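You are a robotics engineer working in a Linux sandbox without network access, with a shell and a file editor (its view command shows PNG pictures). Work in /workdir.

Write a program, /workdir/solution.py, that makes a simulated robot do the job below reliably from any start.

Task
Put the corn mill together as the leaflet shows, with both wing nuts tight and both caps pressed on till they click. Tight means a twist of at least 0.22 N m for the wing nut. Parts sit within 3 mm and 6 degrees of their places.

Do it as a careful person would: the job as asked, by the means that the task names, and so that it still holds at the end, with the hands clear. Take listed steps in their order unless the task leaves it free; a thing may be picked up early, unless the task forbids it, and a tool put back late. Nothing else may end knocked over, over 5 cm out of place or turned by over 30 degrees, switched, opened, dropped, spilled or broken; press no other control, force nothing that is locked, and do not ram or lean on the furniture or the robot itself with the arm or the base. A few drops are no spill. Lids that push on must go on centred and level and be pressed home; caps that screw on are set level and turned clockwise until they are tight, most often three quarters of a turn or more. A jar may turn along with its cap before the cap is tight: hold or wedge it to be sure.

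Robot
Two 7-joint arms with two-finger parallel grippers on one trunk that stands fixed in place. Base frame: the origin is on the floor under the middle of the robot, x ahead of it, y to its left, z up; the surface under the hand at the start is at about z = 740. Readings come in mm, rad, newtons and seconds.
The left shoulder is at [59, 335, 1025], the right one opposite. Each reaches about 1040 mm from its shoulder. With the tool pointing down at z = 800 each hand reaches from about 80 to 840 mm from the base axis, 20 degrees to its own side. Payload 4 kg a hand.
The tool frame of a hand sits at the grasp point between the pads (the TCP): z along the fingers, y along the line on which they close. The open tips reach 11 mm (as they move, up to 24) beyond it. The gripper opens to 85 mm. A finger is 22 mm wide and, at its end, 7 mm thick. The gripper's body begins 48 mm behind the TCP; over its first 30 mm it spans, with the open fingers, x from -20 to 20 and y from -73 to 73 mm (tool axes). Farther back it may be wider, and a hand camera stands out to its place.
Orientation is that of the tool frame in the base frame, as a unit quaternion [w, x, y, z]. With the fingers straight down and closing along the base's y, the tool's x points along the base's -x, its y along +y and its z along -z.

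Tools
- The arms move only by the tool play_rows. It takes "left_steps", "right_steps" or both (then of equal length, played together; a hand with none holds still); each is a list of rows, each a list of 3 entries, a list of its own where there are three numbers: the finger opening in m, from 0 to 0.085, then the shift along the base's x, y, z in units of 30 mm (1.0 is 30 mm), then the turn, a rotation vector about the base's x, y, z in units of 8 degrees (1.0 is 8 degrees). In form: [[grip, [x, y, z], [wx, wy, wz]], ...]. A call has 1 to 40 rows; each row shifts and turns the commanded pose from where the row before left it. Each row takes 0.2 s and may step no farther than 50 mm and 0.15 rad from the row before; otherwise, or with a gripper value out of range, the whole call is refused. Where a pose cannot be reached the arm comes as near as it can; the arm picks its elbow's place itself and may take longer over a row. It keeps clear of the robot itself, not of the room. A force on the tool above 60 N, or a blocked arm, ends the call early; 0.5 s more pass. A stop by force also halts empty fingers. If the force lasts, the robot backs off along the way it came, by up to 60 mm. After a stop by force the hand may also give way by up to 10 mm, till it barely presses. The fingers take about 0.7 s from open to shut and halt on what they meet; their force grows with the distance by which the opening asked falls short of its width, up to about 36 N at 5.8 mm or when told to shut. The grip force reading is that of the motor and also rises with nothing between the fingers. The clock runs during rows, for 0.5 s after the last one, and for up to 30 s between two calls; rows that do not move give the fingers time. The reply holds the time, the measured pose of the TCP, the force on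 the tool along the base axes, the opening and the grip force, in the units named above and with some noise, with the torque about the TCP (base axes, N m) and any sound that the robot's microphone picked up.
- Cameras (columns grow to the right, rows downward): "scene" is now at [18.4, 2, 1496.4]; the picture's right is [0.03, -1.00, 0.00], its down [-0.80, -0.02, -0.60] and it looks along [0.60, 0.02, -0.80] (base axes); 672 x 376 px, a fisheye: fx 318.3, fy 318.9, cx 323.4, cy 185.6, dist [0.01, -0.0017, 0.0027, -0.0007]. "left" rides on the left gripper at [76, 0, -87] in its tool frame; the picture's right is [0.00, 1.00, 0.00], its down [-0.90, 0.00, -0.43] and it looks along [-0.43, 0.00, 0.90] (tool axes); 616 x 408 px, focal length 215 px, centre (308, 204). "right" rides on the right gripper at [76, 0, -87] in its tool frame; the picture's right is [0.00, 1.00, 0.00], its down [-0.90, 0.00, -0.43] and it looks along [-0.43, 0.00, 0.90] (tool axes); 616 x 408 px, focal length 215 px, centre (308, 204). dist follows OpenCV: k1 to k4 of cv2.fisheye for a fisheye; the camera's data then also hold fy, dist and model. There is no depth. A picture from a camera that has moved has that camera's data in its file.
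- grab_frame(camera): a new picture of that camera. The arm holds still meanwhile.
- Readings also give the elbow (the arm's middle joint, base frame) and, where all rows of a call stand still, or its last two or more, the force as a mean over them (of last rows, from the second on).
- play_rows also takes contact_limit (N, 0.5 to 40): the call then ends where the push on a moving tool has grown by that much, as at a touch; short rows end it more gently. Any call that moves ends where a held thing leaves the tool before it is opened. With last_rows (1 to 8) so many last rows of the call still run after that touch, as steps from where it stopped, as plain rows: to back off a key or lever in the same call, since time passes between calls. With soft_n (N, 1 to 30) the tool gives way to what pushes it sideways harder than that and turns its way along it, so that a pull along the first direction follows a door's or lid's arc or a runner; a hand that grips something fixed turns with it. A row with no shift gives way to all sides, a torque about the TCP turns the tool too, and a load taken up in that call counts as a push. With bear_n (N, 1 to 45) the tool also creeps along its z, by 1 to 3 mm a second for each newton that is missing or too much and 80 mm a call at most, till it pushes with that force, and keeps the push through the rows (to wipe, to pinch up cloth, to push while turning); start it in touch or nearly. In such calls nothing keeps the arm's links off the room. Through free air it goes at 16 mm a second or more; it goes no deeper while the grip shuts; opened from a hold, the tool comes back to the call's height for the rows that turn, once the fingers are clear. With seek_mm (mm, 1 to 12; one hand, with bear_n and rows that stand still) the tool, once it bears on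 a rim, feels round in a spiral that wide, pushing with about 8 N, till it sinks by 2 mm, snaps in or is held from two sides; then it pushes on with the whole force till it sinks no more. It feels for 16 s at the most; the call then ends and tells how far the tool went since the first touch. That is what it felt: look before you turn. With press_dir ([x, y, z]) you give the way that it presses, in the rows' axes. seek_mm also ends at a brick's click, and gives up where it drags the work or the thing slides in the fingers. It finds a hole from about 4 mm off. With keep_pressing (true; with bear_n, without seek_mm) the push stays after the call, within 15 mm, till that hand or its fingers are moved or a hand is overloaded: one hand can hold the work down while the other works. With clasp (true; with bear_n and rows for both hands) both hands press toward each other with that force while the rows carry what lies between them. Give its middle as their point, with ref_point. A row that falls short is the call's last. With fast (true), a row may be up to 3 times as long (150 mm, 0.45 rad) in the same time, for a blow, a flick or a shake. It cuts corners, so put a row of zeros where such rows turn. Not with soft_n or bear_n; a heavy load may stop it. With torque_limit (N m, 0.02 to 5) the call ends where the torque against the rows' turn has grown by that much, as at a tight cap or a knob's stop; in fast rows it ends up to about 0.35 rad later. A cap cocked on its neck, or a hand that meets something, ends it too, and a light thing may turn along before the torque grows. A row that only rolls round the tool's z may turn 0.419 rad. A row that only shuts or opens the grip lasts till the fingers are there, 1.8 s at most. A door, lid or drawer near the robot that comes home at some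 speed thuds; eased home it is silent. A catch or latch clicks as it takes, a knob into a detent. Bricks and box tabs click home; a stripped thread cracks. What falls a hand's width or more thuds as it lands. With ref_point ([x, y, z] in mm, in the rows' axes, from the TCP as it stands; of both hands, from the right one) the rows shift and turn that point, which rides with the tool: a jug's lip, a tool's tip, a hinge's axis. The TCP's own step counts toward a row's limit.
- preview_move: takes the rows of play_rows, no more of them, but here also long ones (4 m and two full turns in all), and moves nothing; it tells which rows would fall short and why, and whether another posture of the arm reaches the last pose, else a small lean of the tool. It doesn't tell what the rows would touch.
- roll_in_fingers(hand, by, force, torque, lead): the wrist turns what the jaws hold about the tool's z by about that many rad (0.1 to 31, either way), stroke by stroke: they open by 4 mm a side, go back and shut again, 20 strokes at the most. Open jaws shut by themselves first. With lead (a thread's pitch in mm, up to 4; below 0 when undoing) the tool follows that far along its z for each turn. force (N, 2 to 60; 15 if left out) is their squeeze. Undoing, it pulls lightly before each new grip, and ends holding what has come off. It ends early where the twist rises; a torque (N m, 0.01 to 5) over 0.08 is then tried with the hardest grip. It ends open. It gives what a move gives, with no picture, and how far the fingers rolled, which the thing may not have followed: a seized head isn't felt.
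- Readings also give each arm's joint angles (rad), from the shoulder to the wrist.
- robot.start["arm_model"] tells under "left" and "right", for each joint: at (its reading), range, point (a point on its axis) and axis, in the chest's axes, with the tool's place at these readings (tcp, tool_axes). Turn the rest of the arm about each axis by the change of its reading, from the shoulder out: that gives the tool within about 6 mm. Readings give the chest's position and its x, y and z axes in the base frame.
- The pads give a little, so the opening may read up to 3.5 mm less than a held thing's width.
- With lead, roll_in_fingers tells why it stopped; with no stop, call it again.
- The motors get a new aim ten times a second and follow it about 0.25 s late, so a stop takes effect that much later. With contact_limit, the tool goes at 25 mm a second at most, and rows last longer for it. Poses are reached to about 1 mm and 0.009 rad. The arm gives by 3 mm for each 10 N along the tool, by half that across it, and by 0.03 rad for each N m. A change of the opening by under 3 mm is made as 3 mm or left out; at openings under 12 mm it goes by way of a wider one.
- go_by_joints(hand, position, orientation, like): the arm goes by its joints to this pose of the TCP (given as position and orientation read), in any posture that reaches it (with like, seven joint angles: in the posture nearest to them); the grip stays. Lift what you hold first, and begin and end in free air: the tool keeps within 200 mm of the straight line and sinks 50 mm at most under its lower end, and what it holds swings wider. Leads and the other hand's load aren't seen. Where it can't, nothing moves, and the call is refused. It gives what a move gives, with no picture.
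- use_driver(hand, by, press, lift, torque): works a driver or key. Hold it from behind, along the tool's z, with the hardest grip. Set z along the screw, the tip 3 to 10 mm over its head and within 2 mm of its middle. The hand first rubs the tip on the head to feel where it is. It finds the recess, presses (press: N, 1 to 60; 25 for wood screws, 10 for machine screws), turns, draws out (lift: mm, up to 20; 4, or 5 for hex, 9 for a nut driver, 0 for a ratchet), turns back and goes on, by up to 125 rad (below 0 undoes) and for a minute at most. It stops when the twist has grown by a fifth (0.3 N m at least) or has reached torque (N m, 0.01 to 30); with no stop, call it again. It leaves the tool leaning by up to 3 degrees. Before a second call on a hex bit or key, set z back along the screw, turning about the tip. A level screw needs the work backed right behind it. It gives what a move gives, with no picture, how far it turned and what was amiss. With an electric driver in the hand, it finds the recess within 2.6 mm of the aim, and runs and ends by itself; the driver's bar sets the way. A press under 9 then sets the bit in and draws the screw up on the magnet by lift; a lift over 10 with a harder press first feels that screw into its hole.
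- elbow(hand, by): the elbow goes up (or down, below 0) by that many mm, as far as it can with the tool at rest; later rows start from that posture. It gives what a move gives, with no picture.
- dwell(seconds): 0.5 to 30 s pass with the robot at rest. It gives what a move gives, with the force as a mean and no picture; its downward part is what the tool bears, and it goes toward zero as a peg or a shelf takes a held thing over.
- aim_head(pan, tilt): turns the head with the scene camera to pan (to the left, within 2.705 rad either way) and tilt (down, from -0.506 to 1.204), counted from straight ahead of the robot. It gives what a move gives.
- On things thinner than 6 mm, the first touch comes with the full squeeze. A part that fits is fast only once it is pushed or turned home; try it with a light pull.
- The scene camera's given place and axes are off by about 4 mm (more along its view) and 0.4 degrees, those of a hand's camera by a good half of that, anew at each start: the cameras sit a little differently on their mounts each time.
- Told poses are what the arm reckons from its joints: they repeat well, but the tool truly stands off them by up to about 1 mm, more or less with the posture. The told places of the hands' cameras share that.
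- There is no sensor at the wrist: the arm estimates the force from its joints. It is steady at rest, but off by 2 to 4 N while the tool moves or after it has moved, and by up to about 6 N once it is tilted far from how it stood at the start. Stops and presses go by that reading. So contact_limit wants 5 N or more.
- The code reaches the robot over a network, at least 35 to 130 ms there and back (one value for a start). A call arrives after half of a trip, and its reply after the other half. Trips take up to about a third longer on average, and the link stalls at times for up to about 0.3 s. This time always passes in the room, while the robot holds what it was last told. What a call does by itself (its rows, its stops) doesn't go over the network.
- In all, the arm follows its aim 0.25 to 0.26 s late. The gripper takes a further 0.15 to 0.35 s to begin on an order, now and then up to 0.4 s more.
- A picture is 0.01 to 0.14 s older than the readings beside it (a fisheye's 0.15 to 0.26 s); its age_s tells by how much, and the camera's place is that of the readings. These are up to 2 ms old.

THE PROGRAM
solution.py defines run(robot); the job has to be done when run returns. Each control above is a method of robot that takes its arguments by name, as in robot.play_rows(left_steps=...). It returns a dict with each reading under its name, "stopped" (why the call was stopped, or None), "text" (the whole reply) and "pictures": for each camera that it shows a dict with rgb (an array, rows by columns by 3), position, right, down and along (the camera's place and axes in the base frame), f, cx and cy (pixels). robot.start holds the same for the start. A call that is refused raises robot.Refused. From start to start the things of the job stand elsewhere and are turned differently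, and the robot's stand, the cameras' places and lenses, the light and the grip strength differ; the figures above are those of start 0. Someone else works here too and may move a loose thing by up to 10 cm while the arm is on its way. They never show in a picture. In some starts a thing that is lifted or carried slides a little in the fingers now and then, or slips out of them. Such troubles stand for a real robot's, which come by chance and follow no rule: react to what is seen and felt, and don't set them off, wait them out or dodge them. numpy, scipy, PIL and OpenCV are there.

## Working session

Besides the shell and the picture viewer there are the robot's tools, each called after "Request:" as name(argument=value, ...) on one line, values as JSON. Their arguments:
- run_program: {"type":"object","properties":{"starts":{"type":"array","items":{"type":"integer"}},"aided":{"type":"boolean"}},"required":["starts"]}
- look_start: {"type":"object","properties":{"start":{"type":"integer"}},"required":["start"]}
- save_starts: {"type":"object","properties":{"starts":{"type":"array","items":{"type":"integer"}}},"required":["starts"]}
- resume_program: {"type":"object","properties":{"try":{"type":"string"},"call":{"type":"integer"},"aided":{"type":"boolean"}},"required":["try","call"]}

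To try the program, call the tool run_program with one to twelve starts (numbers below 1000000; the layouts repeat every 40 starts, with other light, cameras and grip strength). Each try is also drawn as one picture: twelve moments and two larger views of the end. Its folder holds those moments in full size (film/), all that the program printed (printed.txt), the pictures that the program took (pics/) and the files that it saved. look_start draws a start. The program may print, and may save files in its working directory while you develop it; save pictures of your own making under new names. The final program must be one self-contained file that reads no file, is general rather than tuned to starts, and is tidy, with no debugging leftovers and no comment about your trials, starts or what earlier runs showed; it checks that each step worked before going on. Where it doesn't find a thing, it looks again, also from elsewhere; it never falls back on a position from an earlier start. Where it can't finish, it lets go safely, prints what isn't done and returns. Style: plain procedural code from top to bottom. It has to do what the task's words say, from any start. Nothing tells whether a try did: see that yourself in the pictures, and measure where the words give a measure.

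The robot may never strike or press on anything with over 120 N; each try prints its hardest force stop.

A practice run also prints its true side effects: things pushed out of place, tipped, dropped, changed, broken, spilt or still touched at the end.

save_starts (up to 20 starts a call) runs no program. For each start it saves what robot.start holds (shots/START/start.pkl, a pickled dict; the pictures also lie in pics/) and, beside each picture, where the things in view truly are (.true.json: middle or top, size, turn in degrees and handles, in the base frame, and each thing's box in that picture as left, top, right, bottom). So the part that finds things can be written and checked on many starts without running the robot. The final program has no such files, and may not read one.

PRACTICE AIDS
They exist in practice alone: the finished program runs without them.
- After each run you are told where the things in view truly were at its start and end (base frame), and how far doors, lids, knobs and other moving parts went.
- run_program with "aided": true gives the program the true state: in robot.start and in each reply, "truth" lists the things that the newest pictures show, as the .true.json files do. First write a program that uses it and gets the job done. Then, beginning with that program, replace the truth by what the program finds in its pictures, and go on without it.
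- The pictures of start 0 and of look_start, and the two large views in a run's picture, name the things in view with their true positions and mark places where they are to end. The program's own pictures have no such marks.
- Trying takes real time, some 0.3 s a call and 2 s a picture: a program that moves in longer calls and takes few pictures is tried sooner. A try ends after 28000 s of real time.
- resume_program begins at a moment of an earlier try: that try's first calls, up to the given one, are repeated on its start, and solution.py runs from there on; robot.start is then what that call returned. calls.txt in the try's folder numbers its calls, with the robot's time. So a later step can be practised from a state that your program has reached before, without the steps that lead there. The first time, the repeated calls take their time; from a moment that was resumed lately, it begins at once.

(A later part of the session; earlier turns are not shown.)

Request:
run_program(starts=[16,3,6,0,1,2,4,7,8,9,10,11], aided=true)

```text
start 16: the program ran to its end; ended at 2164 s after 887 calls; force stops 6, the hardest at 96 N; side effects: none; picture: runs/024_start16/film.png
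truly, at the start (base frame, mm): corn mill base middle [580.0, 97.0, 832.0], turned -88.0 degrees; masa pan middle [597.0, 484.0, 768.0], turned 80.0 degrees; furrowed bed stone middle [631.0, 315.0, 769.0], turned -174.0 degrees; bronze bush middle [468.0, 178.0, 760.0], turned -88.0 degrees; bronze bush middle [469.0, 128.0, 760.0], turned -88.0 degrees; steel spindle middle [635.0, -72.0, 822.0], turned -88.0 degrees; runner stone middle [422.0, 495.0, 769.0], turned 149.0 degrees; feed worm middle [471.0, 73.0, 765.0], turned -88.0 degrees; corn hopper middle [454.0, 283.0, 780.0], turned -88.0 degrees; spacer tube middle [637.0, -132.0, 811.0], turned -88.0 degrees; spacer tube middle [639.0, -187.0, 811.0], turned -88.0 degrees; bridge bar middle [411.0, 72.0, 762.0], turned -88.0 degrees; washer middle [416.0, -108.0, 758.0], turned -88.0 degrees; washer middle [418.0, -158.0, 758.0], turned -88.0 degrees; crank arm middle [558.0, -157.0, 788.0], turned -88.0 degrees; wooden crank grip middle [588.0, -265.0, 772.0], turned -169.0 degrees
truly, at the end (base frame, mm): corn mill base middle [550.0, 61.0, 832.0], turned -131.0 degrees; masa pan middle [549.0, 62.0, 784.0], turned 53.0 degrees; furrowed bed stone middle [551.0, 61.0, 793.0], turned 138.0 degrees; bronze bush middle [551.0, 61.0, 810.0], turned -102.0 degrees; bronze bush middle [551.0, 61.0, 896.0], turned -116.0 degrees; steel spindle middle [551.0, 61.0, 870.0], turned 86.0 degrees; runner stone middle [551.0, 61.0, 817.0], turned -5.0 degrees; feed worm middle [551.0, 61.0, 852.0], turned 161.0 degrees; corn hopper middle [551.0, 61.0, 852.0], turned 121.0 degrees; spacer tube middle [616.0, 135.0, 827.0], turned -130.0 degrees; spacer tube middle [485.0, -12.0, 827.0], turned -130.0 degrees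; bridge bar middle [550.0, 61.0, 893.0], turned -131.0 degrees; crank arm middle [533.0, 62.0, 948.0], turned 178.0 degrees; wooden crank grip middle [586.0, -265.0, 772.0], turned -169.0 degrees; wing nut middle [485.0, -12.0, 909.0], turned 156.0 degrees; black spindle cap middle [562.0, 45.0, 846.0], turned -154.0 degrees
Trying again: the black cap could not be picked up.
Trying again: the black cap could not be picked up.
Trying again: the black cap is not on its seat.
Trying again: the black cap is not to be found.
aise Trouble(f'the {kind} is not to be found')
<run_path>.Trouble: the black cap is not to be found

start 3: the program ran to its end; ended at 416 s after 206 calls; force stops 0; side effects: mill runner is still touched; picture: runs/024_start3/film.png
truly, at the start (base frame, mm): corn mill base middle [642.0, 62.0, 832.0], turned -89.0 degrees; masa pan middle [718.0, 418.0, 768.0], turned 76.0 degrees; furrowed bed stone middle [677.0, 260.0, 769.0], turned -89.0 degrees; bronze bush middle [541.0, 155.0, 760.0], turned -40.0 degrees; bronze bush middle [532.0, 95.0, 760.0], turned -89.0 degrees; steel spindle middle [695.0, -107.0, 822.0], turned -89.0 degrees; runner stone middle [459.0, 429.0, 769.0], turned 77.0 degrees; feed worm middle [533.0, 40.0, 765.0], turned -89.0 degrees; corn hopper middle [481.0, 284.0, 780.0], turned -94.0 degrees; spacer tube middle [696.0, -167.0, 811.0], turned -89.0 degrees; spacer tube middle [697.0, -222.0, 811.0], turned -89.0 degrees; bridge bar middle [473.0, 39.0, 762.0], turned -89.0 degrees; washer middle [476.0, -141.0, 758.0], turned -89.0 degrees; washer middle [476.0, -191.0, 758.0], turned -89.0 degrees; crank arm middle [616.0, -191.0, 788.0], turned -89.0 degrees; wooden crank grip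 middle [563.0, -307.0, 772.0], turned 81.0 degrees
truly, at the end (base frame, mm): corn mill base middle [642.0, 62.0, 832.0], turned -89.0 degrees; masa pan middle [642.0, 61.0, 784.0], turned 75.0 degrees; furrowed bed stone middle [642.0, 62.0, 793.0], turned -86.0 degrees; steel spindle middle [641.0, 62.0, 870.0], turned -179.0 degrees; runner stone middle [458.0, 430.0, 809.0], turned 77.0 degrees; feed worm middle [533.0, 40.0, 765.0], turned -89.0 degrees; corn hopper middle [481.0, 284.0, 780.0], turned -94.0 degrees; spacer tube middle [696.0, -167.0, 811.0], turned -89.0 degrees; spacer tube middle [697.0, -222.0, 811.0], turned -89.0 degrees; bridge bar middle [473.0, 39.0, 762.0], turned -89.0 degrees; crank arm middle [616.0, -191.0, 788.0], turned -89.0 degrees; wooden crank grip middle [563.0, -307.0, 772.0], turned 81.0 degrees; wing nut middle [466.0, -319.0, 760.0], turned 56.0 degrees; cream drying board middle [582.0, 61.0, 753.0], turned -89.0 degrees
Trying again: the runner stone sits badly in the fingers.
Trying again: the runner stone sits badly in the fingers.
Trying again: the runner stone sits badly in the fingers.
Trying again: the runner stone sits badly in the fingers.
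ep.kind} sits badly in the fingers')
<run_path>.Trouble: the runner stone sits badly in the fingers

start 6: the program ran to its end; ended at 1633 s after 815 calls; force stops 0; side effects: none; picture: runs/024_start6/film.png
truly, at the start (base frame, mm): corn mill base middle [496.0, 91.0, 832.0], turned -88.0 degrees; masa pan middle [493.0, 460.0, 768.0], turned 173.0 degrees; furrowed bed stone middle [554.0, 294.0, 769.0], turned 81.0 degrees; bronze bush middle [389.0, 54.0, 761.0], turned -177.0 degrees; bronze bush middle [452.0, 242.0, 760.0], turned 25.0 degrees; steel spindle middle [553.0, -76.0, 822.0], turned -88.0 degrees; runner stone middle [284.0, 399.0, 769.0], turned 179.0 degrees; feed worm middle [411.0, 260.0, 765.0], turned 88.0 degrees; corn hopper middle [293.0, 249.0, 780.0], turned 100.0 degrees; spacer tube middle [555.0, -136.0, 811.0], turned -88.0 degrees; spacer tube middle [558.0, -191.0, 811.0], turned -88.0 degrees; bridge bar middle [327.0, 64.0, 762.0], turned -88.0 degrees; washer middle [334.0, -116.0, 758.0], turned -88.0 degrees; washer middle [336.0, -166.0, 758.0], turned -88.0 degrees; crank arm middle [476.0, -163.0, 788.0], turned -88.0 degrees; wooden crank grip middle [402.0, -227.0, 772.0], turned 56.0 degrees
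truly, at the end (base frame, mm): corn mill base middle [496.0, 91.0, 832.0], turned -88.0 degrees; masa pan middle [495.0, 92.0, 784.0], turned 155.0 degrees; furrowed bed stone middle [496.0, 92.0, 793.0], turned 95.0 degrees; bronze bush middle [496.0, 91.0, 896.0], turned -55.0 degrees; runner stone middle [496.0, 92.0, 817.0], turned 3.0 degrees; feed worm middle [496.0, 92.0, 852.0], turned 139.0 degrees; corn hopper middle [496.0, 91.0, 852.0], turned 90.0 degrees; spacer tube middle [492.0, 189.0, 827.0], turned -100.0 degrees; spacer tube middle [500.0, -7.0, 827.0], turned -85.0 degrees; bridge bar middle [496.0, 91.0, 893.0], turned -87.0 degrees; crank arm middle [498.0, 73.0, 947.0], turned -86.0 degrees; wooden crank grip middle [502.0, 1.0, 952.0], turned 49.0 degrees; wing nut middle [492.0, 189.0, 909.0], turned -157.0 degrees; wing nut middle [500.0, -7.0, 909.0], turned -56.0 degrees; black spindle cap middle [496.0, 91.0, 940.0], turned -102.0 degrees; blue grip cap middle [503.0, 0.0, 983.0], turned 155.0 degrees
Trying again: the wing nut slipped out of the fingers.
Trying again: the blue cap is not on its seat.
END

start 0: the program ran to its end; ended at 1461 s after 678 calls; force stops 0; side effects: none; picture: runs/024_start0/film.png
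truly, at the start (base frame, mm): corn mill base middle [671.0, 63.0, 832.0], turned -86.0 degrees; masa pan middle [670.0, 478.0, 768.0], turned 22.0 degrees; furrowed bed stone middle [695.0, 262.0, 769.0], turned -86.0 degrees; bronze bush middle [577.0, 116.0, 760.0], turned 92.0 degrees; bronze bush middle [574.0, 76.0, 760.0], turned 81.0 degrees; steel spindle middle [733.0, -103.0, 822.0], turned -86.0 degrees; runner stone middle [502.0, 435.0, 769.0], turned 15.0 degrees; feed worm middle [561.0, 176.0, 765.0], turned -114.0 degrees; corn hopper middle [480.0, 277.0, 780.0], turned -142.0 degrees; spacer tube middle [737.0, -163.0, 811.0], turned -86.0 degrees; spacer tube middle [740.0, -218.0, 811.0], turned -86.0 degrees; bridge bar middle [503.0, 31.0, 762.0], turned -86.0 degrees; washer middle [515.0, -148.0, 758.0], turned -86.0 degrees; washer middle [518.0, -198.0, 758.0], turned -86.0 degrees; crank arm middle [658.0, -192.0, 788.0], turned -86.0 degrees; wooden crank grip middle [736.0, -309.0, 772.0], turned 32.0 degrees
truly, at the end (base frame, mm): corn mill base middle [671.0, 63.0, 832.0], turned -86.0 degrees; masa pan middle [672.0, 63.0, 784.0], turned 27.0 degrees; furrowed bed stone middle [671.0, 63.0, 793.0], turned -83.0 degrees; bronze bush middle [671.0, 63.0, 896.0], turned 126.0 degrees; bronze bush middle [671.0, 64.0, 810.0], turned 157.0 degrees; runner stone middle [671.0, 63.0, 817.0], turned 95.0 degrees; feed worm middle [671.0, 64.0, 853.0], turned 38.0 degrees; corn hopper middle [671.0, 63.0, 852.0], turned -144.0 degrees; spacer tube middle [677.0, -35.0, 827.0], turned -87.0 degrees; spacer tube middle [664.0, 161.0, 827.0], turned -127.0 degrees; bridge bar middle [671.0, 64.0, 893.0], turned -86.0 degrees; crank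 arm middle [672.0, 44.0, 947.0], turned -85.0 degrees; wooden crank grip middle [678.0, -27.0, 953.0], turned 32.0 degrees; wing nut middle [665.0, 161.0, 909.0], turned 24.0 degrees; wing nut middle [678.0, -35.0, 909.0], turned 14.0 degrees; black spindle cap middle [671.0, 62.0, 941.0], turned -148.0 degrees
Trying again: the pan slipped out of the fingers.
END

start 1: the program ran to its end; ended at 1560 s after 726 calls; force stops 0; side effects: none; picture: runs/024_start1/film.png
truly, at the start (base frame, mm): corn mill base middle [504.0, 4.0, 832.0], turned -96.0 degrees; masa pan middle [536.0, 395.0, 768.0], turned 77.0 degrees; furrowed bed stone middle [559.0, 210.0, 769.0], turned -60.0 degrees; bronze bush middle [403.0, 100.0, 760.0], turned -96.0 degrees; bronze bush middle [398.0, 50.0, 760.0], turned -96.0 degrees; steel spindle middle [536.0, -170.0, 822.0], turned -96.0 degrees; runner stone middle [366.0, 332.0, 769.0], turned 81.0 degrees; feed worm middle [392.0, -4.0, 765.0], turned -96.0 degrees; corn hopper middle [404.0, 206.0, 780.0], turned -96.0 degrees; spacer tube middle [530.0, -230.0, 811.0], turned -96.0 degrees; spacer tube middle [525.0, -284.0, 811.0], turned -96.0 degrees; bridge bar middle [333.0, 2.0, 762.0], turned -96.0 degrees; washer middle [314.0, -177.0, 758.0], turned -96.0 degrees; washer middle [309.0, -227.0, 758.0], turned -96.0 degrees; crank arm middle [448.0, -244.0, 788.0], turned -96.0 degrees; wooden crank grip middle [320.0, -336.0, 772.0], turned 177.0 degrees
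truly, at the end (base frame, mm): corn mill base middle [504.0, 4.0, 832.0], turned -96.0 degrees; masa pan middle [505.0, 4.0, 784.0], turned 79.0 degrees; furrowed bed stone middle [504.0, 4.0, 793.0], turned -9.0 degrees; bronze bush middle [504.0, 5.0, 810.0], turned -75.0 degrees; bronze bush middle [504.0, 4.0, 896.0], turned 143.0 degrees; steel spindle middle [504.0, 4.0, 870.0], turned -97.0 degrees; runner stone middle [504.0, 4.0, 817.0], turned 174.0 degrees; feed worm middle [504.0, 4.0, 852.0], turned 128.0 degrees; corn hopper middle [503.0, 4.0, 852.0], turned -98.0 degrees; spacer tube middle [514.0, 102.0, 827.0], turned -82.0 degrees; spacer tube middle [494.0, -93.0, 827.0], turned -97.0 degrees; bridge bar middle [504.0, 5.0, 893.0], turned -96.0 degrees; washer middle [514.0, 101.0, 899.0], turned -81.0 degrees; washer middle [494.0, -94.0, 899.0], turned -82.0 degrees; crank arm middle [502.0, -15.0, 947.0], turned -97.0 degrees; wooden crank grip middle [493.0, -85.0, 952.0], turned 158.0 degrees
Trying again: the bush does not go down.
END

start 2: the program ran to its end; ended at 871 s after 336 calls; force stops 0; side effects: none; picture: runs/024_start2/film.png
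truly, at the start (base frame, mm): corn mill base middle [519.0, 127.0, 832.0], turned -85.0 degrees; masa pan middle [533.0, 506.0, 768.0], turned -87.0 degrees; furrowed bed stone middle [513.0, 329.0, 769.0], turned 123.0 degrees; bronze bush middle [402.0, 202.0, 760.0], turned -85.0 degrees; bronze bush middle [406.0, 152.0, 760.0], turned -85.0 degrees; steel spindle middle [583.0, -39.0, 822.0], turned -85.0 degrees; runner stone middle [321.0, 499.0, 769.0], turned -145.0 degrees; feed worm middle [403.0, 75.0, 765.0], turned 31.0 degrees; corn hopper middle [343.0, 321.0, 780.0], turned -120.0 degrees; spacer tube middle [588.0, -98.0, 811.0], turned -85.0 degrees; spacer tube middle [593.0, -153.0, 811.0], turned -85.0 degrees; bridge bar middle [351.0, 92.0, 762.0], turned -85.0 degrees; washer middle [366.0, -87.0, 758.0], turned -85.0 degrees; washer middle [370.0, -137.0, 758.0], turned -85.0 degrees; crank arm middle [510.0, -128.0, 788.0], turned -85.0 degrees; wooden crank grip middle [626.0, -236.0, 772.0], turned 94.0 degrees
truly, at the end (base frame, mm): corn mill base middle [519.0, 127.0, 832.0], turned -85.0 degrees; masa pan middle [520.0, 127.0, 784.0], turned -86.0 degrees; furrowed bed stone middle [519.0, 127.0, 793.0], turned 98.0 degrees; steel spindle middle [583.0, -39.0, 822.0], turned -85.0 degrees; runner stone middle [321.0, 499.0, 769.0], turned -145.0 degrees; feed worm middle [403.0, 75.0, 765.0], turned 31.0 degrees; corn hopper middle [343.0, 321.0, 780.0], turned -120.0 degrees; spacer tube middle [498.0, 383.0, 811.0], turned -85.0 degrees; spacer tube middle [593.0, -153.0, 811.0], turned -85.0 degrees; bridge bar middle [351.0, 92.0, 762.0], turned -85.0 degrees; washer middle [366.0, -87.0, 758.0], turned -85.0 degrees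; washer middle [370.0, -137.0, 758.0], turned -85.0 degrees; crank arm middle [510.0, -128.0, 788.0], turned -85.0 degrees; wooden crank grip middle [626.0, -236.0, 772.0], turned 94.0 degrees; wing nut middle [560.0, -273.0, 760.0], turned -105.0 degrees; wing nut middle [474.0, -268.0, 760.0], turned 80.0 degrees
Trying again: the bush slipped out of the fingers.
Trying again: the bush slipped out of the fingers.
Trying again: no hand can bring the bush to its place.
Trying again: no hand can bring the bush to its place.
ring the {thing['kind']} to its place")
<run_path>.Trouble: no hand can bring the bush to its place

start 4: the program ran to its end; ended at 1612 s after 704 calls; force stops 0; side effects: none; picture: runs/024_start4/film.png
truly, at the start (base frame, mm): corn mill base middle [463.0, 149.0, 832.0], turned -87.0 degrees; masa pan middle [477.0, 553.0, 768.0], turned -90.0 degrees; furrowed bed stone middle [467.0, 337.0, 769.0], turned 88.0 degrees; bronze bush middle [349.0, 228.0, 760.0], turned -87.0 degrees; bronze bush middle [351.0, 178.0, 760.0], turned -87.0 degrees; steel spindle middle [522.0, -18.0, 822.0], turned -87.0 degrees; runner stone middle [247.0, 471.0, 769.0], turned -169.0 degrees; feed worm middle [354.0, 123.0, 765.0], turned -87.0 degrees; corn hopper middle [291.0, 331.0, 780.0], turned 60.0 degrees; spacer tube middle [525.0, -78.0, 811.0], turned -87.0 degrees; spacer tube middle [527.0, -133.0, 811.0], turned -87.0 degrees; bridge bar middle [294.0, 120.0, 762.0], turned -87.0 degrees; washer middle [303.0, -60.0, 758.0], turned -87.0 degrees; washer middle [306.0, -110.0, 758.0], turned -87.0 degrees; crank arm middle [446.0, -105.0, 788.0], turned -87.0 degrees; wooden crank grip middle [591.0, -180.0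, 762.0], turned -48.0 degrees
truly, at the end (base frame, mm): corn mill base middle [463.0, 149.0, 832.0], turned -87.0 degrees; masa pan middle [463.0, 148.0, 784.0], turned -41.0 degrees; furrowed bed stone middle [463.0, 149.0, 793.0], turned 1.0 degrees; bronze bush middle [463.0, 150.0, 810.0], turned -60.0 degrees; bronze bush middle [463.0, 149.0, 896.0], turned -42.0 degrees; runner stone middle [463.0, 149.0, 817.0], turned -179.0 degrees; feed worm middle [463.0, 149.0, 852.0], turned -103.0 degrees; corn hopper middle [464.0, 149.0, 852.0], turned 94.0 degrees; spacer tube middle [459.0, 246.0, 827.0], turned -74.0 degrees; spacer tube middle [468.0, 50.0, 827.0], turned -88.0 degrees; bridge bar middle [463.0, 148.0, 893.0], turned -87.0 degrees; crank arm middle [464.0, 131.0, 948.0], turned -88.0 degrees; wooden crank grip middle [467.0, 60.0, 954.0], turned -32.0 degrees; wing nut middle [468.0, 51.0, 909.0], turned -13.0 degrees; wing nut middle [458.0, 247.0, 909.0], turned -165.0 degrees; black spindle cap middle [463.0, 150.0, 940.0], turned 107.0 degrees
Trying again: the hopper does not go down.
END

start 7: the program ran to its end; ended at 1722 s after 783 calls; force stops 0; side effects: none; picture: runs/024_start7/film.png
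truly, at the start (base frame, mm): corn mill base middle [526.0, 87.0, 832.0], turned -94.0 degrees; masa pan middle [621.0, 442.0, 768.0], turned -70.0 degrees; furrowed bed stone middle [578.0, 281.0, 769.0], turned -94.0 degrees; bronze bush middle [422.0, 180.0, 760.0], turned -94.0 degrees; bronze bush middle [440.0, 139.0, 760.0], turned 18.0 degrees; steel spindle middle [563.0, -86.0, 822.0], turned -94.0 degrees; runner stone middle [393.0, 459.0, 769.0], turned -177.0 degrees; feed worm middle [414.0, 75.0, 765.0], turned -94.0 degrees; corn hopper middle [379.0, 288.0, 780.0], turned 53.0 degrees; spacer tube middle [558.0, -146.0, 811.0], turned -94.0 degrees; spacer tube middle [554.0, -201.0, 811.0], turned -94.0 degrees; bridge bar middle [355.0, 80.0, 762.0], turned -94.0 degrees; washer middle [341.0, -100.0, 758.0], turned -94.0 degrees; washer middle [337.0, -150.0, 758.0], turned -94.0 degrees; crank arm middle [444.0, -354.0, 788.0], turned -115.0 degrees; wooden crank grip middle [404.0, -239.0, 772.0], turned -63.0 degrees
truly, at the end (base frame, mm): corn mill base middle [526.0, 87.0, 832.0], turned -94.0 degrees; masa pan middle [525.0, 87.0, 784.0], turned -75.0 degrees; furrowed bed stone middle [526.0, 87.0, 793.0], turned -91.0 degrees; bronze bush middle [526.0, 87.0, 896.0], turned 53.0 degrees; runner stone middle [526.0, 88.0, 817.0], turned -94.0 degrees; feed worm middle [525.0, 88.0, 852.0], turned -49.0 degrees; corn hopper middle [526.0, 88.0, 852.0], turned 54.0 degrees; spacer tube middle [534.0, 185.0, 827.0], turned -93.0 degrees; spacer tube middle [518.0, -11.0, 827.0], turned -93.0 degrees; bridge bar middle [525.0, 88.0, 893.0], turned -94.0 degrees; crank arm middle [525.0, 70.0, 948.0], turned -94.0 degrees; wooden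 crank grip middle [520.0, -2.0, 954.0], turned -47.0 degrees; wing nut middle [518.0, -11.0, 909.0], turned -142.0 degrees; wing nut middle [533.0, 185.0, 909.0], turned 148.0 degrees; black spindle cap middle [525.0, 88.0, 940.0], turned 24.0 degrees; blue grip cap middle [520.0, -2.0, 984.0], turned 53.0 degrees
Trying again: the blue cap is not on its seat.
 raise Trouble(f"the {cap['kind']} does not click")
<run_path>.Trouble: the blue cap does not click

start 8: the program ran to its end; ended at 499 s after 251 calls; force stops 0; side effects: none; picture: runs/024_start8/film.png
truly, at the start (base frame, mm): corn mill base middle [604.0, 162.0, 832.0], turned 102.0 degrees; masa pan middle [558.0, 575.0, 768.0], turned -117.0 degrees; furrowed bed stone middle [572.0, 384.0, 769.0], turned -119.0 degrees; bronze bush middle [448.0, 238.0, 760.0], turned -87.0 degrees; bronze bush middle [451.0, 188.0, 760.0], turned -87.0 degrees; steel spindle middle [621.0, -8.0, 822.0], turned -87.0 degrees; runner stone middle [389.0, 481.0, 769.0], turned -87.0 degrees; feed worm middle [453.0, 113.0, 765.0], turned -113.0 degrees; corn hopper middle [359.0, 346.0, 780.0], turned -5.0 degrees; spacer tube middle [624.0, -68.0, 811.0], turned -87.0 degrees; spacer tube middle [627.0, -123.0, 811.0], turned -87.0 degrees; bridge bar middle [393.0, 130.0, 762.0], turned -87.0 degrees; washer middle [403.0, -49.0, 758.0], turned -87.0 degrees; washer middle [405.0, -99.0, 758.0], turned -87.0 degrees; crank arm middle [477.0, -253.0, 788.0], turned 94.0 degrees; wooden crank grip middle [561.0, -195.0, 772.0], turned 5.0 degrees
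truly, at the end (base frame, mm): corn mill base middle [604.0, 162.0, 832.0], turned 102.0 degrees; masa pan middle [604.0, 163.0, 784.0], turned -113.0 degrees; furrowed bed stone middle [604.0, 162.0, 793.0], turned -75.0 degrees; bronze bush middle [448.0, 238.0, 760.0], turned -87.0 degrees; steel spindle middle [597.0, 159.0, 870.0], turned -77.0 degrees; runner stone middle [601.0, 161.0, 817.0], turned 13.0 degrees; feed worm middle [598.0, 160.0, 852.0], turned -92.0 degrees; corn hopper middle [602.0, 161.0, 852.0], turned 3.0 degrees; spacer tube middle [584.0, 258.0, 827.0], turned -80.0 degrees; spacer tube middle [625.0, 66.0, 827.0], turned -95.0 degrees; bridge bar middle [469.0, 434.0, 755.0], turned -75.0 degrees; crank arm middle [477.0, -253.0, 788.0], turned 94.0 degrees; wooden crank grip middle [561.0, -195.0, 772.0], turned 5.0 degrees; wing nut middle [580.0, -244.0, 760.0], turned -146.0 degrees; black spindle cap middle [483.0, -9.0, 758.0], turned -179.0 degrees; blue grip cap middle [415.0, -134.0, 758.0], turned 50.0 degrees
Trying again: no hand can bring the bridge to its place.
Trying again: no hand can bring the bridge to its place.
Trying again: no hand can bring the bridge to its place.
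Trying again: no hand can bring the bridge to its place.
ng the {thing['kind']} to its place")
<run_path>.Trouble: no hand can bring the bridge to its place

start 9: the program ran to its end; ended at 1385 s after 653 calls; force stops 0; side effects: none; picture: runs/024_start9/film.png
truly, at the start (base frame, mm): corn mill base middle [483.0, 94.0, 832.0], turned -89.0 degrees; masa pan middle [547.0, 497.0, 768.0], turned 152.0 degrees; furrowed bed stone middle [519.0, 291.0, 769.0], turned -89.0 degrees; bronze bush middle [372.0, 178.0, 760.0], turned -89.0 degrees; bronze bush middle [426.0, 246.0, 760.0], turned -172.0 degrees; steel spindle middle [535.0, -75.0, 822.0], turned -89.0 degrees; runner stone middle [325.0, 466.0, 769.0], turned 10.0 degrees; feed worm middle [374.0, 73.0, 765.0], turned -89.0 degrees; corn hopper middle [318.0, 278.0, 780.0], turned -54.0 degrees; spacer tube middle [536.0, -135.0, 811.0], turned -89.0 degrees; spacer tube middle [537.0, -190.0, 811.0], turned -89.0 degrees; bridge bar middle [314.0, 72.0, 762.0], turned -89.0 degrees; crank arm middle [456.0, -159.0, 788.0], turned -89.0 degrees; wooden crank grip middle [567.0, -228.0, 772.0], turned -96.0 degrees; wing nut middle [403.0, -289.0, 760.0], turned 150.0 degrees; wing nut middle [501.0, -304.0, 760.0], turned 146.0 degrees
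truly, at the end (base frame, mm): corn mill base middle [483.0, 94.0, 832.0], turned -89.0 degrees; masa pan middle [484.0, 94.0, 784.0], turned 105.0 degrees; furrowed bed stone middle [484.0, 95.0, 793.0], turned -91.0 degrees; bronze bush middle [484.0, 95.0, 896.0], turned -56.0 degrees; bronze bush middle [484.0, 95.0, 810.0], turned 179.0 degrees; steel spindle middle [484.0, 95.0, 870.0], turned -88.0 degrees; runner stone middle [484.0, 95.0, 817.0], turned -179.0 degrees; feed worm middle [484.0, 95.0, 852.0], turned -57.0 degrees; corn hopper middle [484.0, 96.0, 852.0], turned -50.0 degrees; spacer tube middle [483.0, 192.0, 827.0], turned -104.0 degrees; spacer tube middle [484.0, -4.0, 827.0], turned -89.0 degrees; bridge bar middle [483.0, 95.0, 893.0], turned -89.0 degrees; washer middle [482.0, 192.0, 899.0], turned -164.0 degrees; washer middle [484.0, -4.0, 899.0], turned -104.0 degrees; crank arm middle [485.0, 77.0, 948.0], turned -88.0 degrees; wooden crank grip middle [486.0, 6.0, 954.0], turned -61.0 degrees
END

start 10: the program ran to its end; ended at 663 s after 336 calls; force stops 0; side effects: none; picture: runs/024_start10/film.png
truly, at the start (base frame, mm): corn mill base middle [572.0, 56.0, 832.0], turned -97.0 degrees; masa pan middle [696.0, 452.0, 768.0], turned -57.0 degrees; furrowed bed stone middle [595.0, 262.0, 769.0], turned 71.0 degrees; bronze bush middle [472.0, 154.0, 760.0], turned -97.0 degrees; bronze bush middle [467.0, 104.0, 760.0], turned -97.0 degrees; steel spindle middle [602.0, -118.0, 822.0], turned -97.0 degrees; runner stone middle [502.0, 424.0, 769.0], turned 1.0 degrees; feed worm middle [460.0, 49.0, 765.0], turned -97.0 degrees; corn hopper middle [451.0, 254.0, 780.0], turned 89.0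 degrees; spacer tube middle [595.0, -178.0, 811.0], turned -97.0 degrees; spacer tube middle [589.0, -232.0, 811.0], turned -97.0 degrees; bridge bar middle [401.0, 56.0, 762.0], turned -97.0 degrees; washer middle [380.0, -123.0, 758.0], turned -97.0 degrees; washer middle [374.0, -172.0, 758.0], turned -97.0 degrees; crank arm middle [513.0, -191.0, 788.0], turned -97.0 degrees; wooden crank grip middle [437.0, -286.0, 772.0], turned -143.0 degrees
truly, at the end (base frame, mm): corn mill base middle [572.0, 57.0, 832.0], turned -97.0 degrees; masa pan middle [573.0, 56.0, 784.0], turned -62.0 degrees; furrowed bed stone middle [572.0, 57.0, 793.0], turned 86.0 degrees; bronze bush middle [572.0, 57.0, 810.0], turned -78.0 degrees; bronze bush middle [572.0, 56.0, 896.0], turned 26.0 degrees; steel spindle middle [572.0, 57.0, 870.0], turned -96.0 degrees; runner stone middle [573.0, 57.0, 817.0], turned -96.0 degrees; feed worm middle [572.0, 57.0, 853.0], turned -98.0 degrees; corn hopper middle [573.0, 57.0, 852.0], turned 92.0 degrees; spacer tube middle [560.0, -41.0, 827.0], turned -99.0 degrees; spacer tube middle [583.0, 154.0, 827.0], turned -143.0 degrees; bridge bar middle [572.0, 56.0, 893.0], turned 83.0 degrees; washer middle [583.0, 154.0, 899.0], turned -84.0 degrees; washer middle [560.0, -41.0, 899.0], turned -69.0 degrees; crank arm middle [513.0, -191.0, 788.0], turned -97.0 degrees; wooden crank grip middle [437.0, -286.0, 772.0], turned -143.0 degrees
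Trying again: the pan slipped out of the fingers.
Trying again: the wing nut slipped out of the fingers.
Trying again: no hand can bring the wing nut to its place.
Trying again: no hand can bring the wing nut to its place.
Trying again: no hand can bring the wing nut to its place.
 the {thing['kind']} to its place")
<run_path>.Trouble: no hand can bring the wing nut to its place

start 11: the program ran to its end; ended at 1352 s after 654 calls; force stops 0; side effects: none; picture: runs/024_start11/film.png
truly, at the start (base frame, mm): corn mill base middle [556.0, 190.0, 832.0], turned -84.0 degrees; masa pan middle [569.0, 604.0, 768.0], turned -136.0 degrees; furrowed bed stone middle [573.0, 390.0, 769.0], turned -84.0 degrees; bronze bush middle [437.0, 263.0, 760.0], turned -84.0 degrees; bronze bush middle [443.0, 213.0, 760.0], turned -84.0 degrees; steel spindle middle [623.0, 26.0, 822.0], turned -84.0 degrees; runner stone middle [329.0, 587.0, 769.0], turned -3.0 degrees; feed worm middle [449.0, 158.0, 765.0], turned -84.0 degrees; corn hopper middle [332.0, 338.0, 780.0], turned -3.0 degrees; spacer tube middle [630.0, -34.0, 811.0], turned -84.0 degrees; spacer tube middle [635.0, -88.0, 811.0], turned -84.0 degrees; bridge bar middle [389.0, 152.0, 762.0], turned -84.0 degrees; washer middle [408.0, -27.0, 758.0], turned -84.0 degrees; washer middle [413.0, -77.0, 758.0], turned -84.0 degrees; crank arm middle [553.0, -65.0, 788.0], turned -84.0 degrees; wooden crank grip middle [511.0, -147.0, 772.0], turned -36.0 degrees
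truly, at the end (base frame, mm): corn mill base middle [556.0, 190.0, 832.0], turned -84.0 degrees; masa pan middle [556.0, 189.0, 784.0], turned -135.0 degrees; furrowed bed stone middle [556.0, 190.0, 793.0], turned -81.0 degrees; bronze bush middle [556.0, 190.0, 896.0], turned -69.0 degrees; runner stone middle [556.0, 190.0, 817.0], turned -82.0 degrees; feed worm middle [556.0, 190.0, 852.0], turned -98.0 degrees; corn hopper middle [556.0, 190.0, 852.0], turned -23.0 degrees; spacer tube middle [546.0, 288.0, 827.0], turned -98.0 degrees; spacer tube middle [566.0, 93.0, 827.0], turned -83.0 degrees; bridge bar middle [555.0, 191.0, 893.0], turned -84.0 degrees; crank arm middle [558.0, 171.0, 947.0], turned -82.0 degrees; wooden crank grip middle [568.0, 99.0, 953.0], turned -34.0 degrees; wing nut middle [545.0, 287.0, 909.0], turned 27.0 degrees; wing nut middle [566.0, 92.0, 909.0], turned 79.0 degrees; black spindle cap middle [556.0, 189.0, 941.0], turned 156.0 degrees; blue grip cap middle [568.0, 100.0, 984.0], turned -131.0 degrees
END
```

```bash
cd /workdir/dev; W=190 ./st 024_start16 16 95
```

```text
== step 16 black cap call 547 t 1182
   plan black cap inf None None
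   plan black cap inf None None
   plan black cap inf None None
   plan black cap inf None None
   plan black cap inf None None
   plan black cap inf None None
   plan black cap 13.86 (left 20.8 90 38 0 40.8) <419.8 85.1 760.1 yaw 180.0 tilt 90.0>
   plan black cap inf None None
   plan black cap inf None None
   plan black cap inf None None
   plan black cap inf None None
   plan black cap inf None None
   plan black cap inf None None
   plan black cap inf None None
   plan black cap inf None None
   plan black cap 9.165 (left 20.8 90 30 0 40.8) <419.8 85.1 760.1 yaw 180.0 tilt 90.0>
   plan black cap inf None None
   plan black cap inf None None
   sight black cap [155] 0.93 [0.73] <718.5 -121.3 740.0 yaw 93.7 tilt 1.1> [ 2.5 -0.51 -15.02]
   tight path -31.91 [27.38414926157526, 12.504020695360985] 935.2
    #550 1196 l  [536.2 -20.5 872.9] yaw -176.7 F [ 1.7 -1. 2.7] Tz -0.12 gap 40.9 | STOP33: the force on the tool passed its limit at 71 N (the readings are from after the stop)
   travel short left [-187.3 100.4 78. ] [-2.8 0.7 0.4] [0.454, 1.363, -0.841, 0.204, 0.515, 2.059, -0.763] [ -0. 2. 124. 40.] [-200. 3. 117. 37.]
   plan black cap 9.986 (right 20.8 133 -10 0 40.8) <580.9 98.5 932.0 yaw 106.8>
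   sight black cap [156] 1.11 [0.87] <714.4 -120.7 755.0 yaw -86.3 tilt 178.9> [-4.08 0.61 15. ]
   sight black cap [156, 157] 0.92 [0.8 0.64] <716.2 -120.8 755.9 yaw -86.3 tilt 178.9> [ 1.78 -0.17 0.95]
   plan black cap inf None None
   plan black cap inf None None
   plan black cap inf None None
   plan black cap inf None None
   plan black cap inf None None
   plan black cap inf None None
   plan black cap 12.83 (left 20.8 90 30 0 40.8) <419.8 85.1 760.1 yaw 180.0 tilt 90.0>
   plan black cap inf None None
   plan black cap inf None None
   plan black cap 13.62 (left 20.8 90 38 0 40.8) <419.8 85.1 760.1 yaw 180.0 tilt 90.0>
   plan black cap inf None None
   plan black cap inf None None
   plan black cap inf None None
   plan black cap inf None None
   plan black cap inf None None
   plan black cap 22.08 (right 20.8 270 -59 0 28.8) <419.8 100.1 760.1 yaw 0.0 tilt 90.0>
   plan black cap inf None None
   plan black cap inf None None
   sight black cap [158] 0.94 [0.73] <718.3 -121.4 740.9 yaw 88.8 tilt 2.5> [ 2.11 -0.63 -15.03]
   tight path -33.41 [31.43606044019782, 12.55997780715088] 936.4
    #559 1236 l  [526.8 -20.4 877.8] yaw 177.1 F [ 1.1 -2.3 -0.1] Tz -0.24 gap 40.3 | STOP31: the force on the tool passed its limit at 63 N (the readings are from after the stop)
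   travel short left [-196.2 101.1 81.8] [-1. 0.8 1.7] [0.424, 1.384, -1.292, 0.283, 0.922, 2.079, -0.754] [ 4. 1. 119. 34.] [-206. 1. 118. 32.]
   plan black cap 10.21 (right 20.8 137.9 -10 0 40.8) <580.9 98.5 932.0 yaw 106.8>
   sight black cap [159] 1.1 [0.86] <714.7 -121.2 755.9 yaw -91.2 tilt 177.5> [-3.56 0.27 14.99]
   sight black cap [159, 160] 0.97 [0.84 0.67] <715.8 -121.3 756.7 yaw -91.1 tilt 179.7> [ 1.06 -0.12 0.78]
   plan black cap inf None None
   plan black cap inf None None
   plan black cap inf None None
   plan black cap inf None None
   plan black cap inf None None
   plan black cap inf None None
   plan black cap 15.53 (left 20.8 90 30 0 40.8) <419.8 85.1 760.1 yaw 180.0 tilt 90.0>
   plan black cap inf None None
   plan black cap inf None None
   plan black cap 14.56 (left 20.8 270 -45 0 40.8) <419.8 85.1 760.1 yaw 180.0 tilt 90.0>
   plan black cap inf None None
   plan black cap inf None None
   plan black cap inf None None
   plan black cap inf None None
   plan black cap inf None None
   plan black cap 22.5 (right 20.8 270 -59 0 28.8) <419.8 100.1 760.1 yaw 0.0 tilt 90.0>
   plan black cap inf None None
   plan black cap inf None None
   sight black cap [161] 0 [0.] <707.8 -129.3 756.7 yaw 174.9 tilt 179.7> [-8. -8. 0.]
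   seek black cap [ 715.84 -121.29 750. ] [162, 163, 164] (0.9983 <715.8 -120.3 755.0 yaw 180.0 tilt 180.0>)
   plan black cap inf None None
   plan black cap inf None None
   plan black cap inf None None
   plan black cap inf None None
   plan black cap inf None None
   plan black cap inf None None
   plan black cap 14.19 (left 20.8 90 38 0 40.8) <419.8 85.1 760.1 yaw 180.0 tilt 90.0>
   plan black cap inf None None
   plan black cap inf None None
   plan black cap inf None None
   plan black cap inf None None
   plan black cap inf None None
   plan black cap inf None None
   plan black cap inf None None
   plan black cap inf None None
   plan black cap 15.48 (left 20.8 90 30 0 40.8) <419.8 85.1 760.1 yaw 180.0 tilt 90.0>
   plan black cap inf None None
   plan black cap inf None None
   sight black cap [165] 0.75 [0.59] <717.7 -122.2 740.0 yaw 4.3 tilt 1.1> [ 1.89 -1.97 -15.01]
   tight path -19.97 [35.0, 11.653104642895322] 974.4
    #578 1311 l  [543.4 47.3 950.9] yaw 95.4 F [-0.3 1.5 -0.4] Tz -0.08 gap 43.5 | STOP32: the force on the tool passed its limit at 69 N (the readings are from after the stop)
   travel short left [-174.8 176.6 156.5] [-0.1 2.5 -1. ] [0.705, 1.082, -0.237, 0.599, 0.653, 1.977, 0.693] [ 28. 39. 115. -40.] [-205. 42. 118. -49.]
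   plan black cap 10.05 (right 20.8 222.4 -10 0 40.8) <580.9 98.5 932.0 yaw 16.8>
   sight black cap [166] 1.12 [0.87] <714.4 -120.6 755.0 yaw -175.7 tilt 178.9> [-3.27 1.6 15. ]
```

```bash
cd /workdir/dev && W=190 ./st 024_start16 16 1000 | grep -v "plan black cap inf" | tail -n +38 | grep -v "^   plan" | head -70
```

```text
   sight black cap [168] 0.93 [0.72] <718.3 -121.4 741.0 yaw 94.0 tilt 1.9> [ 1.91 -0.41 -15.04]
   tight path -31.3 [28.07273824487629, 12.424514455439088] 960.9
    #587 1352 l  [515.6 -4.5 918.7] yaw -177.0 F [-0.4 1.5 2.8] Tz -0.1 gap 43.5 | STOP35: the force on the tool passed its limit at 95 N (the readings are from after the stop)
   travel short left [-207.6 116.4 122.8] [-3.1 -2.4 0.9] [0.459, 1.225, -0.297, 0.328, -0.03, 2.084, -0.709] [ 5. 4. 123. 41.] [-199. 3. 117. 37.]
TROUBLE the black cap could not be picked up 169
   sight black cap [170] 1.11 [0.87] <715.0 -120.9 756.0 yaw -86.0 tilt 178.1> [-3.28 0.49 14.99]
    #592 1369 r  [ 710.9 -124.1 810.6] yaw 46.5 F [ 0.3 -1.2 0.2] Tz -0.15 gap 40.9 | right hand out of reach, approached as far as the arm can: row 30 (row 30: joint 4 at its end (1 is at t
   travel short right [-4.1 -2.8 -0.4] [-0.1 0.1 0.2] [0.358, 1.419, 0.686, 0.051, -0.597, 1.834, -2.639] [ -3. 19. 106. -153.] [ -9. 19. 106. -152.]
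    #594 1372 r  [ 710.4 -123.5 810.2] yaw 47.1 F [ 0.9 -1. 0.1] Tz -0.1 gap 40.9 | right hand out of reach, approached as far as the arm can: row 2 (row 2: joint 4 at its end (1 is at the s
   travel short right [-4.6 -2.2 -0.8] [ 0. -0. -0.4] [0.361, 1.419, 0.723, 0.052, -0.632, 1.834, -2.63] [ -3. 19. 106. -152.] [ -9. 19. 106. -152.]
   sight black cap [170, 171] 0.98 [0.85 0.67] <716.1 -121.0 756.8 yaw -82.0 tilt 179.6> [ 1.08 -0.14 0.81]
   sight black cap [172] 0.87 [0.68] <717.3 -121.8 741.8 yaw 5.1 tilt 2.4> [ 1.2 -0.82 -15.01]
   tight path -14 [21.462203830444082, 12.370580234067027] 1052
    #601 1401 l  [566.1 10.9 915.1] yaw 95.8 F [0.1 0. 0.5] Tz 0 gap 40.3 | STOP39: the force on the tool passed its limit at 60 N (the readings are from after the stop)
   travel short left [-151.6 137.5 118.5] [ 1.4 0.5 -0.7] [0.829, 1.159, 0.499, 0.464, -0.061, 1.883, 0.916] [ 13. 33. 112. -43.] [-179. 36. 114. -48.]
   tight path -0.47 [-6.337026377553116, 35.0] 1100
   sight black cap [173] 1.11 [0.86] <715.4 -120.9 756.7 yaw -174.9 tilt 177.6> [-1.91 0.9 14.99]
    #605 1419 r  [ 711.4 -124.2 811.4] yaw 46.5 F [ 1. -0.4 -0.7] Tz 0.09 gap 40.9 | right hand out of reach, approached as far as the arm can: row 30 (row 30: joint 4 at its end (1 is at th
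   travel short right [-3.7 -2.5 -0.5] [0.1 0.2 0.3] [0.367, 1.424, 1.182, 0.038, -1.091, 1.854, -2.644] [ -4. 19. 106. -153.] [ -9. 19. 106. -152.]
   sight black cap [173, 174] 0.98 [0.86 0.66] <716.1 -121.1 757.4 yaw -175.8 tilt 179.1> [ 0.69 -0.15 0.68]
   sight black cap [175] 0.95 [0.74] <717.7 -121.5 742.4 yaw 97.5 tilt 2.3> [ 1.65 -0.42 -15.04]
   tight path -29.31 [30.630483413703587, 12.427765017910723] 937.7
    #612 1444 l  [521.4 -13. 921.9] yaw -173.3 F [1.9 1.6 2.9] Tz -0.11 gap 41.2 | STOP33: the force on the tool passed its limit at 96 N (the readings are from after the stop)
   travel short left [-201.1 107.7 124.5] [-1.9 -1.5 0.8] [0.539, 1.196, 0.309, 0.356, -0.569, 2.082, -0.637] [ 6. 6. 120. 44.] [-193. 5. 116. 40.]
   sight black cap [176] 1.12 [0.88] <715.7 -120.9 757.4 yaw -82.5 tilt 177.7> [-2.09 0.62 14.99]
   sight black cap [176, 177] 1.09 [0.87 0.84] <715.7 -121.2 757.7 yaw -76.8 tilt 177.9> [ 0.1 -0.31 0.37]
   sight black cap [178] 0.9 [0.7] <717.4 -121.2 742.8 yaw 17.2 tilt 3.7> [ 1.63 0.02 -15. ]
   tight path -22.44 [11.795134406281704, 11.581335448151002] 977.4
    #621 1479 l  [513.2 34. 976.5] yaw 120.0 F [-0.5 0.5 1.2] Tz -0.19 gap 40.3 | left hand out of reach, approached as far as the arm can: row 26 (row 26: joint 6 at its end (1 is at the sh
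   travel short left [-205.7 161.7 179.1] [ 8.7 4.2 -12.7] [0.749, 1.033, 0.311, 0.522, -0.026, 2.047, 0.511] [ 19. 23. 120. -20.] [-230. 36. 123. -38.]
   tight path -22.44 [25.50249590922124, 11.581335448151002] 976.5
    #623 1483 l  [526.7 44.1 957.1] yaw 106.3 F [-2.4 1. 0.7] Tz -0.03 gap 40 | left hand out of reach, approached as far as the arm can: row 9 (row 9: joint 6 at its end (1 is at the should
   travel short left [-192.2 171.8 159.7] [1.2 1.7 1. ] [0.777, 1.107, 0.201, 0.487, 0.23, 2.054, 0.696] [ 16. 34. 122. -34.] [-230. 36. 123. -38.]
   tight path -22.44 [3.8052538015309096, 11.581335448151002] 957.1
    #625 1487 l  [519.5 53.4 956.7] yaw 107.5 F [-2.7 5.8 3.2] Tz -0.03 gap 40.3 | left hand out of reach, approached as far as the arm can: row 9 (row 9: joint 6 at its end (1 is at the sho
   travel short left [-199.4 181.1 159.3] [ 0. 0.5 -0.3] [0.829, 1.108, 0.452, 0.529, 0.044, 2.054, 0.761] [ 19. 33. 122. -33.] [-230. 36. 123. -38.]
   sight black cap [179] 1.09 [0.85] <716.0 -120.9 757.7 yaw -162.8 tilt 176.3> [-1.33 0.24 14.97]
    #630 1506 r  [ 710.7 -123.6 813.5] yaw -133.4 F [ 1.2 0. -0.6] Tz -0.06 gap 40.9 | right hand out of reach, approached as far as the arm can: row 30 (row 30: joint 4 at its end (1 is at 
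   travel short right [-5.5 -1.8 0.1] [0.1 0.2 0.1] [0.372, 1.421, 1.258, 0.04, -1.166, 1.859, 0.501] [ -3. 19. 106. 28.] [-10. 19. 106. 28.]
    #632 1509 r  [ 711.6 -123.8 813. ] yaw -133.4 F [ 0.9 -0.9 -1.4] Tz -0.1 gap 40.9 | right hand out of reach, approached as far as the arm can: row 2 (row 2: joint 4 at its end (1 is at t
   travel short right [-4.6 -2. -0.4] [-0.2 0.3 0.1] [0.368, 1.422, 1.253, 0.038, -1.164, 1.857, 0.501] [ -3. 19. 106. 28.] [-10. 19. 106. 28.]
    #634 1511 r  [ 711.1 -124.6 812.8] yaw -133.1 F [ 1.4 -1.6 -0.5] Tz -0.16 gap 40.9 | right hand out of reach, approached as far as the arm can: row 2 (row 2: joint 4 at its end (1 is at 
   travel short right [-5.1 -2.8 -0.6] [-0. 0.1 -0.1] [0.37, 1.422, 1.265, 0.042, -1.173, 1.859, 0.506] [ -3. 19. 106. 28.] [-10. 19. 106. 28.]
   sight black cap [180] 1.08 [0.84] <716.9 -120.3 757.8 yaw -98.0 tilt 177.1> [0.87 0.59 0.03]
   sight black cap [180, 181] 0.99 [0.84 0.7 ] <717.0 -120.4 757.8 yaw -96.4 tilt 178.0> [ 0.1 -0.02 0.09]
   gripped black cap 182 20.9 moved [ 0.87 -0.73 -0.09] held [ 1.15 -0.02 13.79] 0.61
   load 183 slide -1.5 gain 0 
    #649 1552 l cont=9 [420.3 72.1 774.3] yaw -90.2 F [-0.8 0.3 2.3] Tz -0.13 gap 20.9 | STOP12: force
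TROUBLE the black cap could not be picked up 184
   sight black cap [185] 0.9 [0.7] <422.8 82.7 759.8 yaw -175.2 tilt 88.1> [ 3.07 -2.44 -0.34]
   sight black cap [185, 186] 0.95 [0.71 0.77] <422.5 82.5 759.7 yaw -176.3 tilt 87.3> [-0.32 -0.19 -0.05]
   gripped black cap 187 20.9 moved [ 0.16 -0.93 0.19] held [-6.98 -0.64 26.48] 0.32
   load 188 slide -2.5 gain 0.01 
    #664 1580 l cont=9 [422.2 225.9 774.7] yaw 59.9 F [1.1 1.7 1.6] Tz -0.12 gap 20.9 | STOP13: force
   sight black cap [189] 1.08 [0.84] <414.6 212.7 750.0 yaw -30.0> [-1.6 0.19 0. ]
      askew black cap 0.8317 0.8597 1.684 <415.5 213.6 749.4 yaw -30.1 tilt 5.9>
   sight black cap [189, 190] 0.83 [0.85 0.44] <414.9 213.1 750.0 yaw -30.0> [0.28 0.34 0. ]
   gripped black cap 191 20.9 moved [ 0.02 0.09 -0. ] held [-5.44 -0.07 27.68] 0.19
== step 16h black cap call 675 t 1596
   load 192 slide -1.5 gain -0.02 
   mill moved? <568.6 46.8 750.0 yaw -128.0> [-11.62 -51.23] 0.2009 -0.0004962
   load 195 slide -1 gain 0 
   measured base 195 [-0.32 -0.19 0. ] <568.3 46.6 750.0 yaw -127.9> 0.07
   measured spindle 195 [ 0.31 -0.04 -0. ] <-0.0 0.0 48.0 yaw 179.8 tilt 0.5> 0
    #685 1620 l cont=9 [569.3 45.6 960. ] yaw 34.0 F [0. 1.2 2. ] Tz 0.03 gap 20.3 | STOP13: force
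   lower 182 -> 181.8 [ 0.54 -0.63]
   load 196 slide -0.5 gain 0 
   measured base 197 [-0.94 -0.43 0. ] <567.4 46.2 750.0 yaw -127.9> 0.04
   measured spindle 197 [0. 0. 0.] <-0.0 0.0 48.0 yaw 179.8 tilt 0.5> 0
   measured black cap 197 [ 0.08 -0.07 0. ] <-0.5 1.0 182.0 yaw 130.1> 0.04
```

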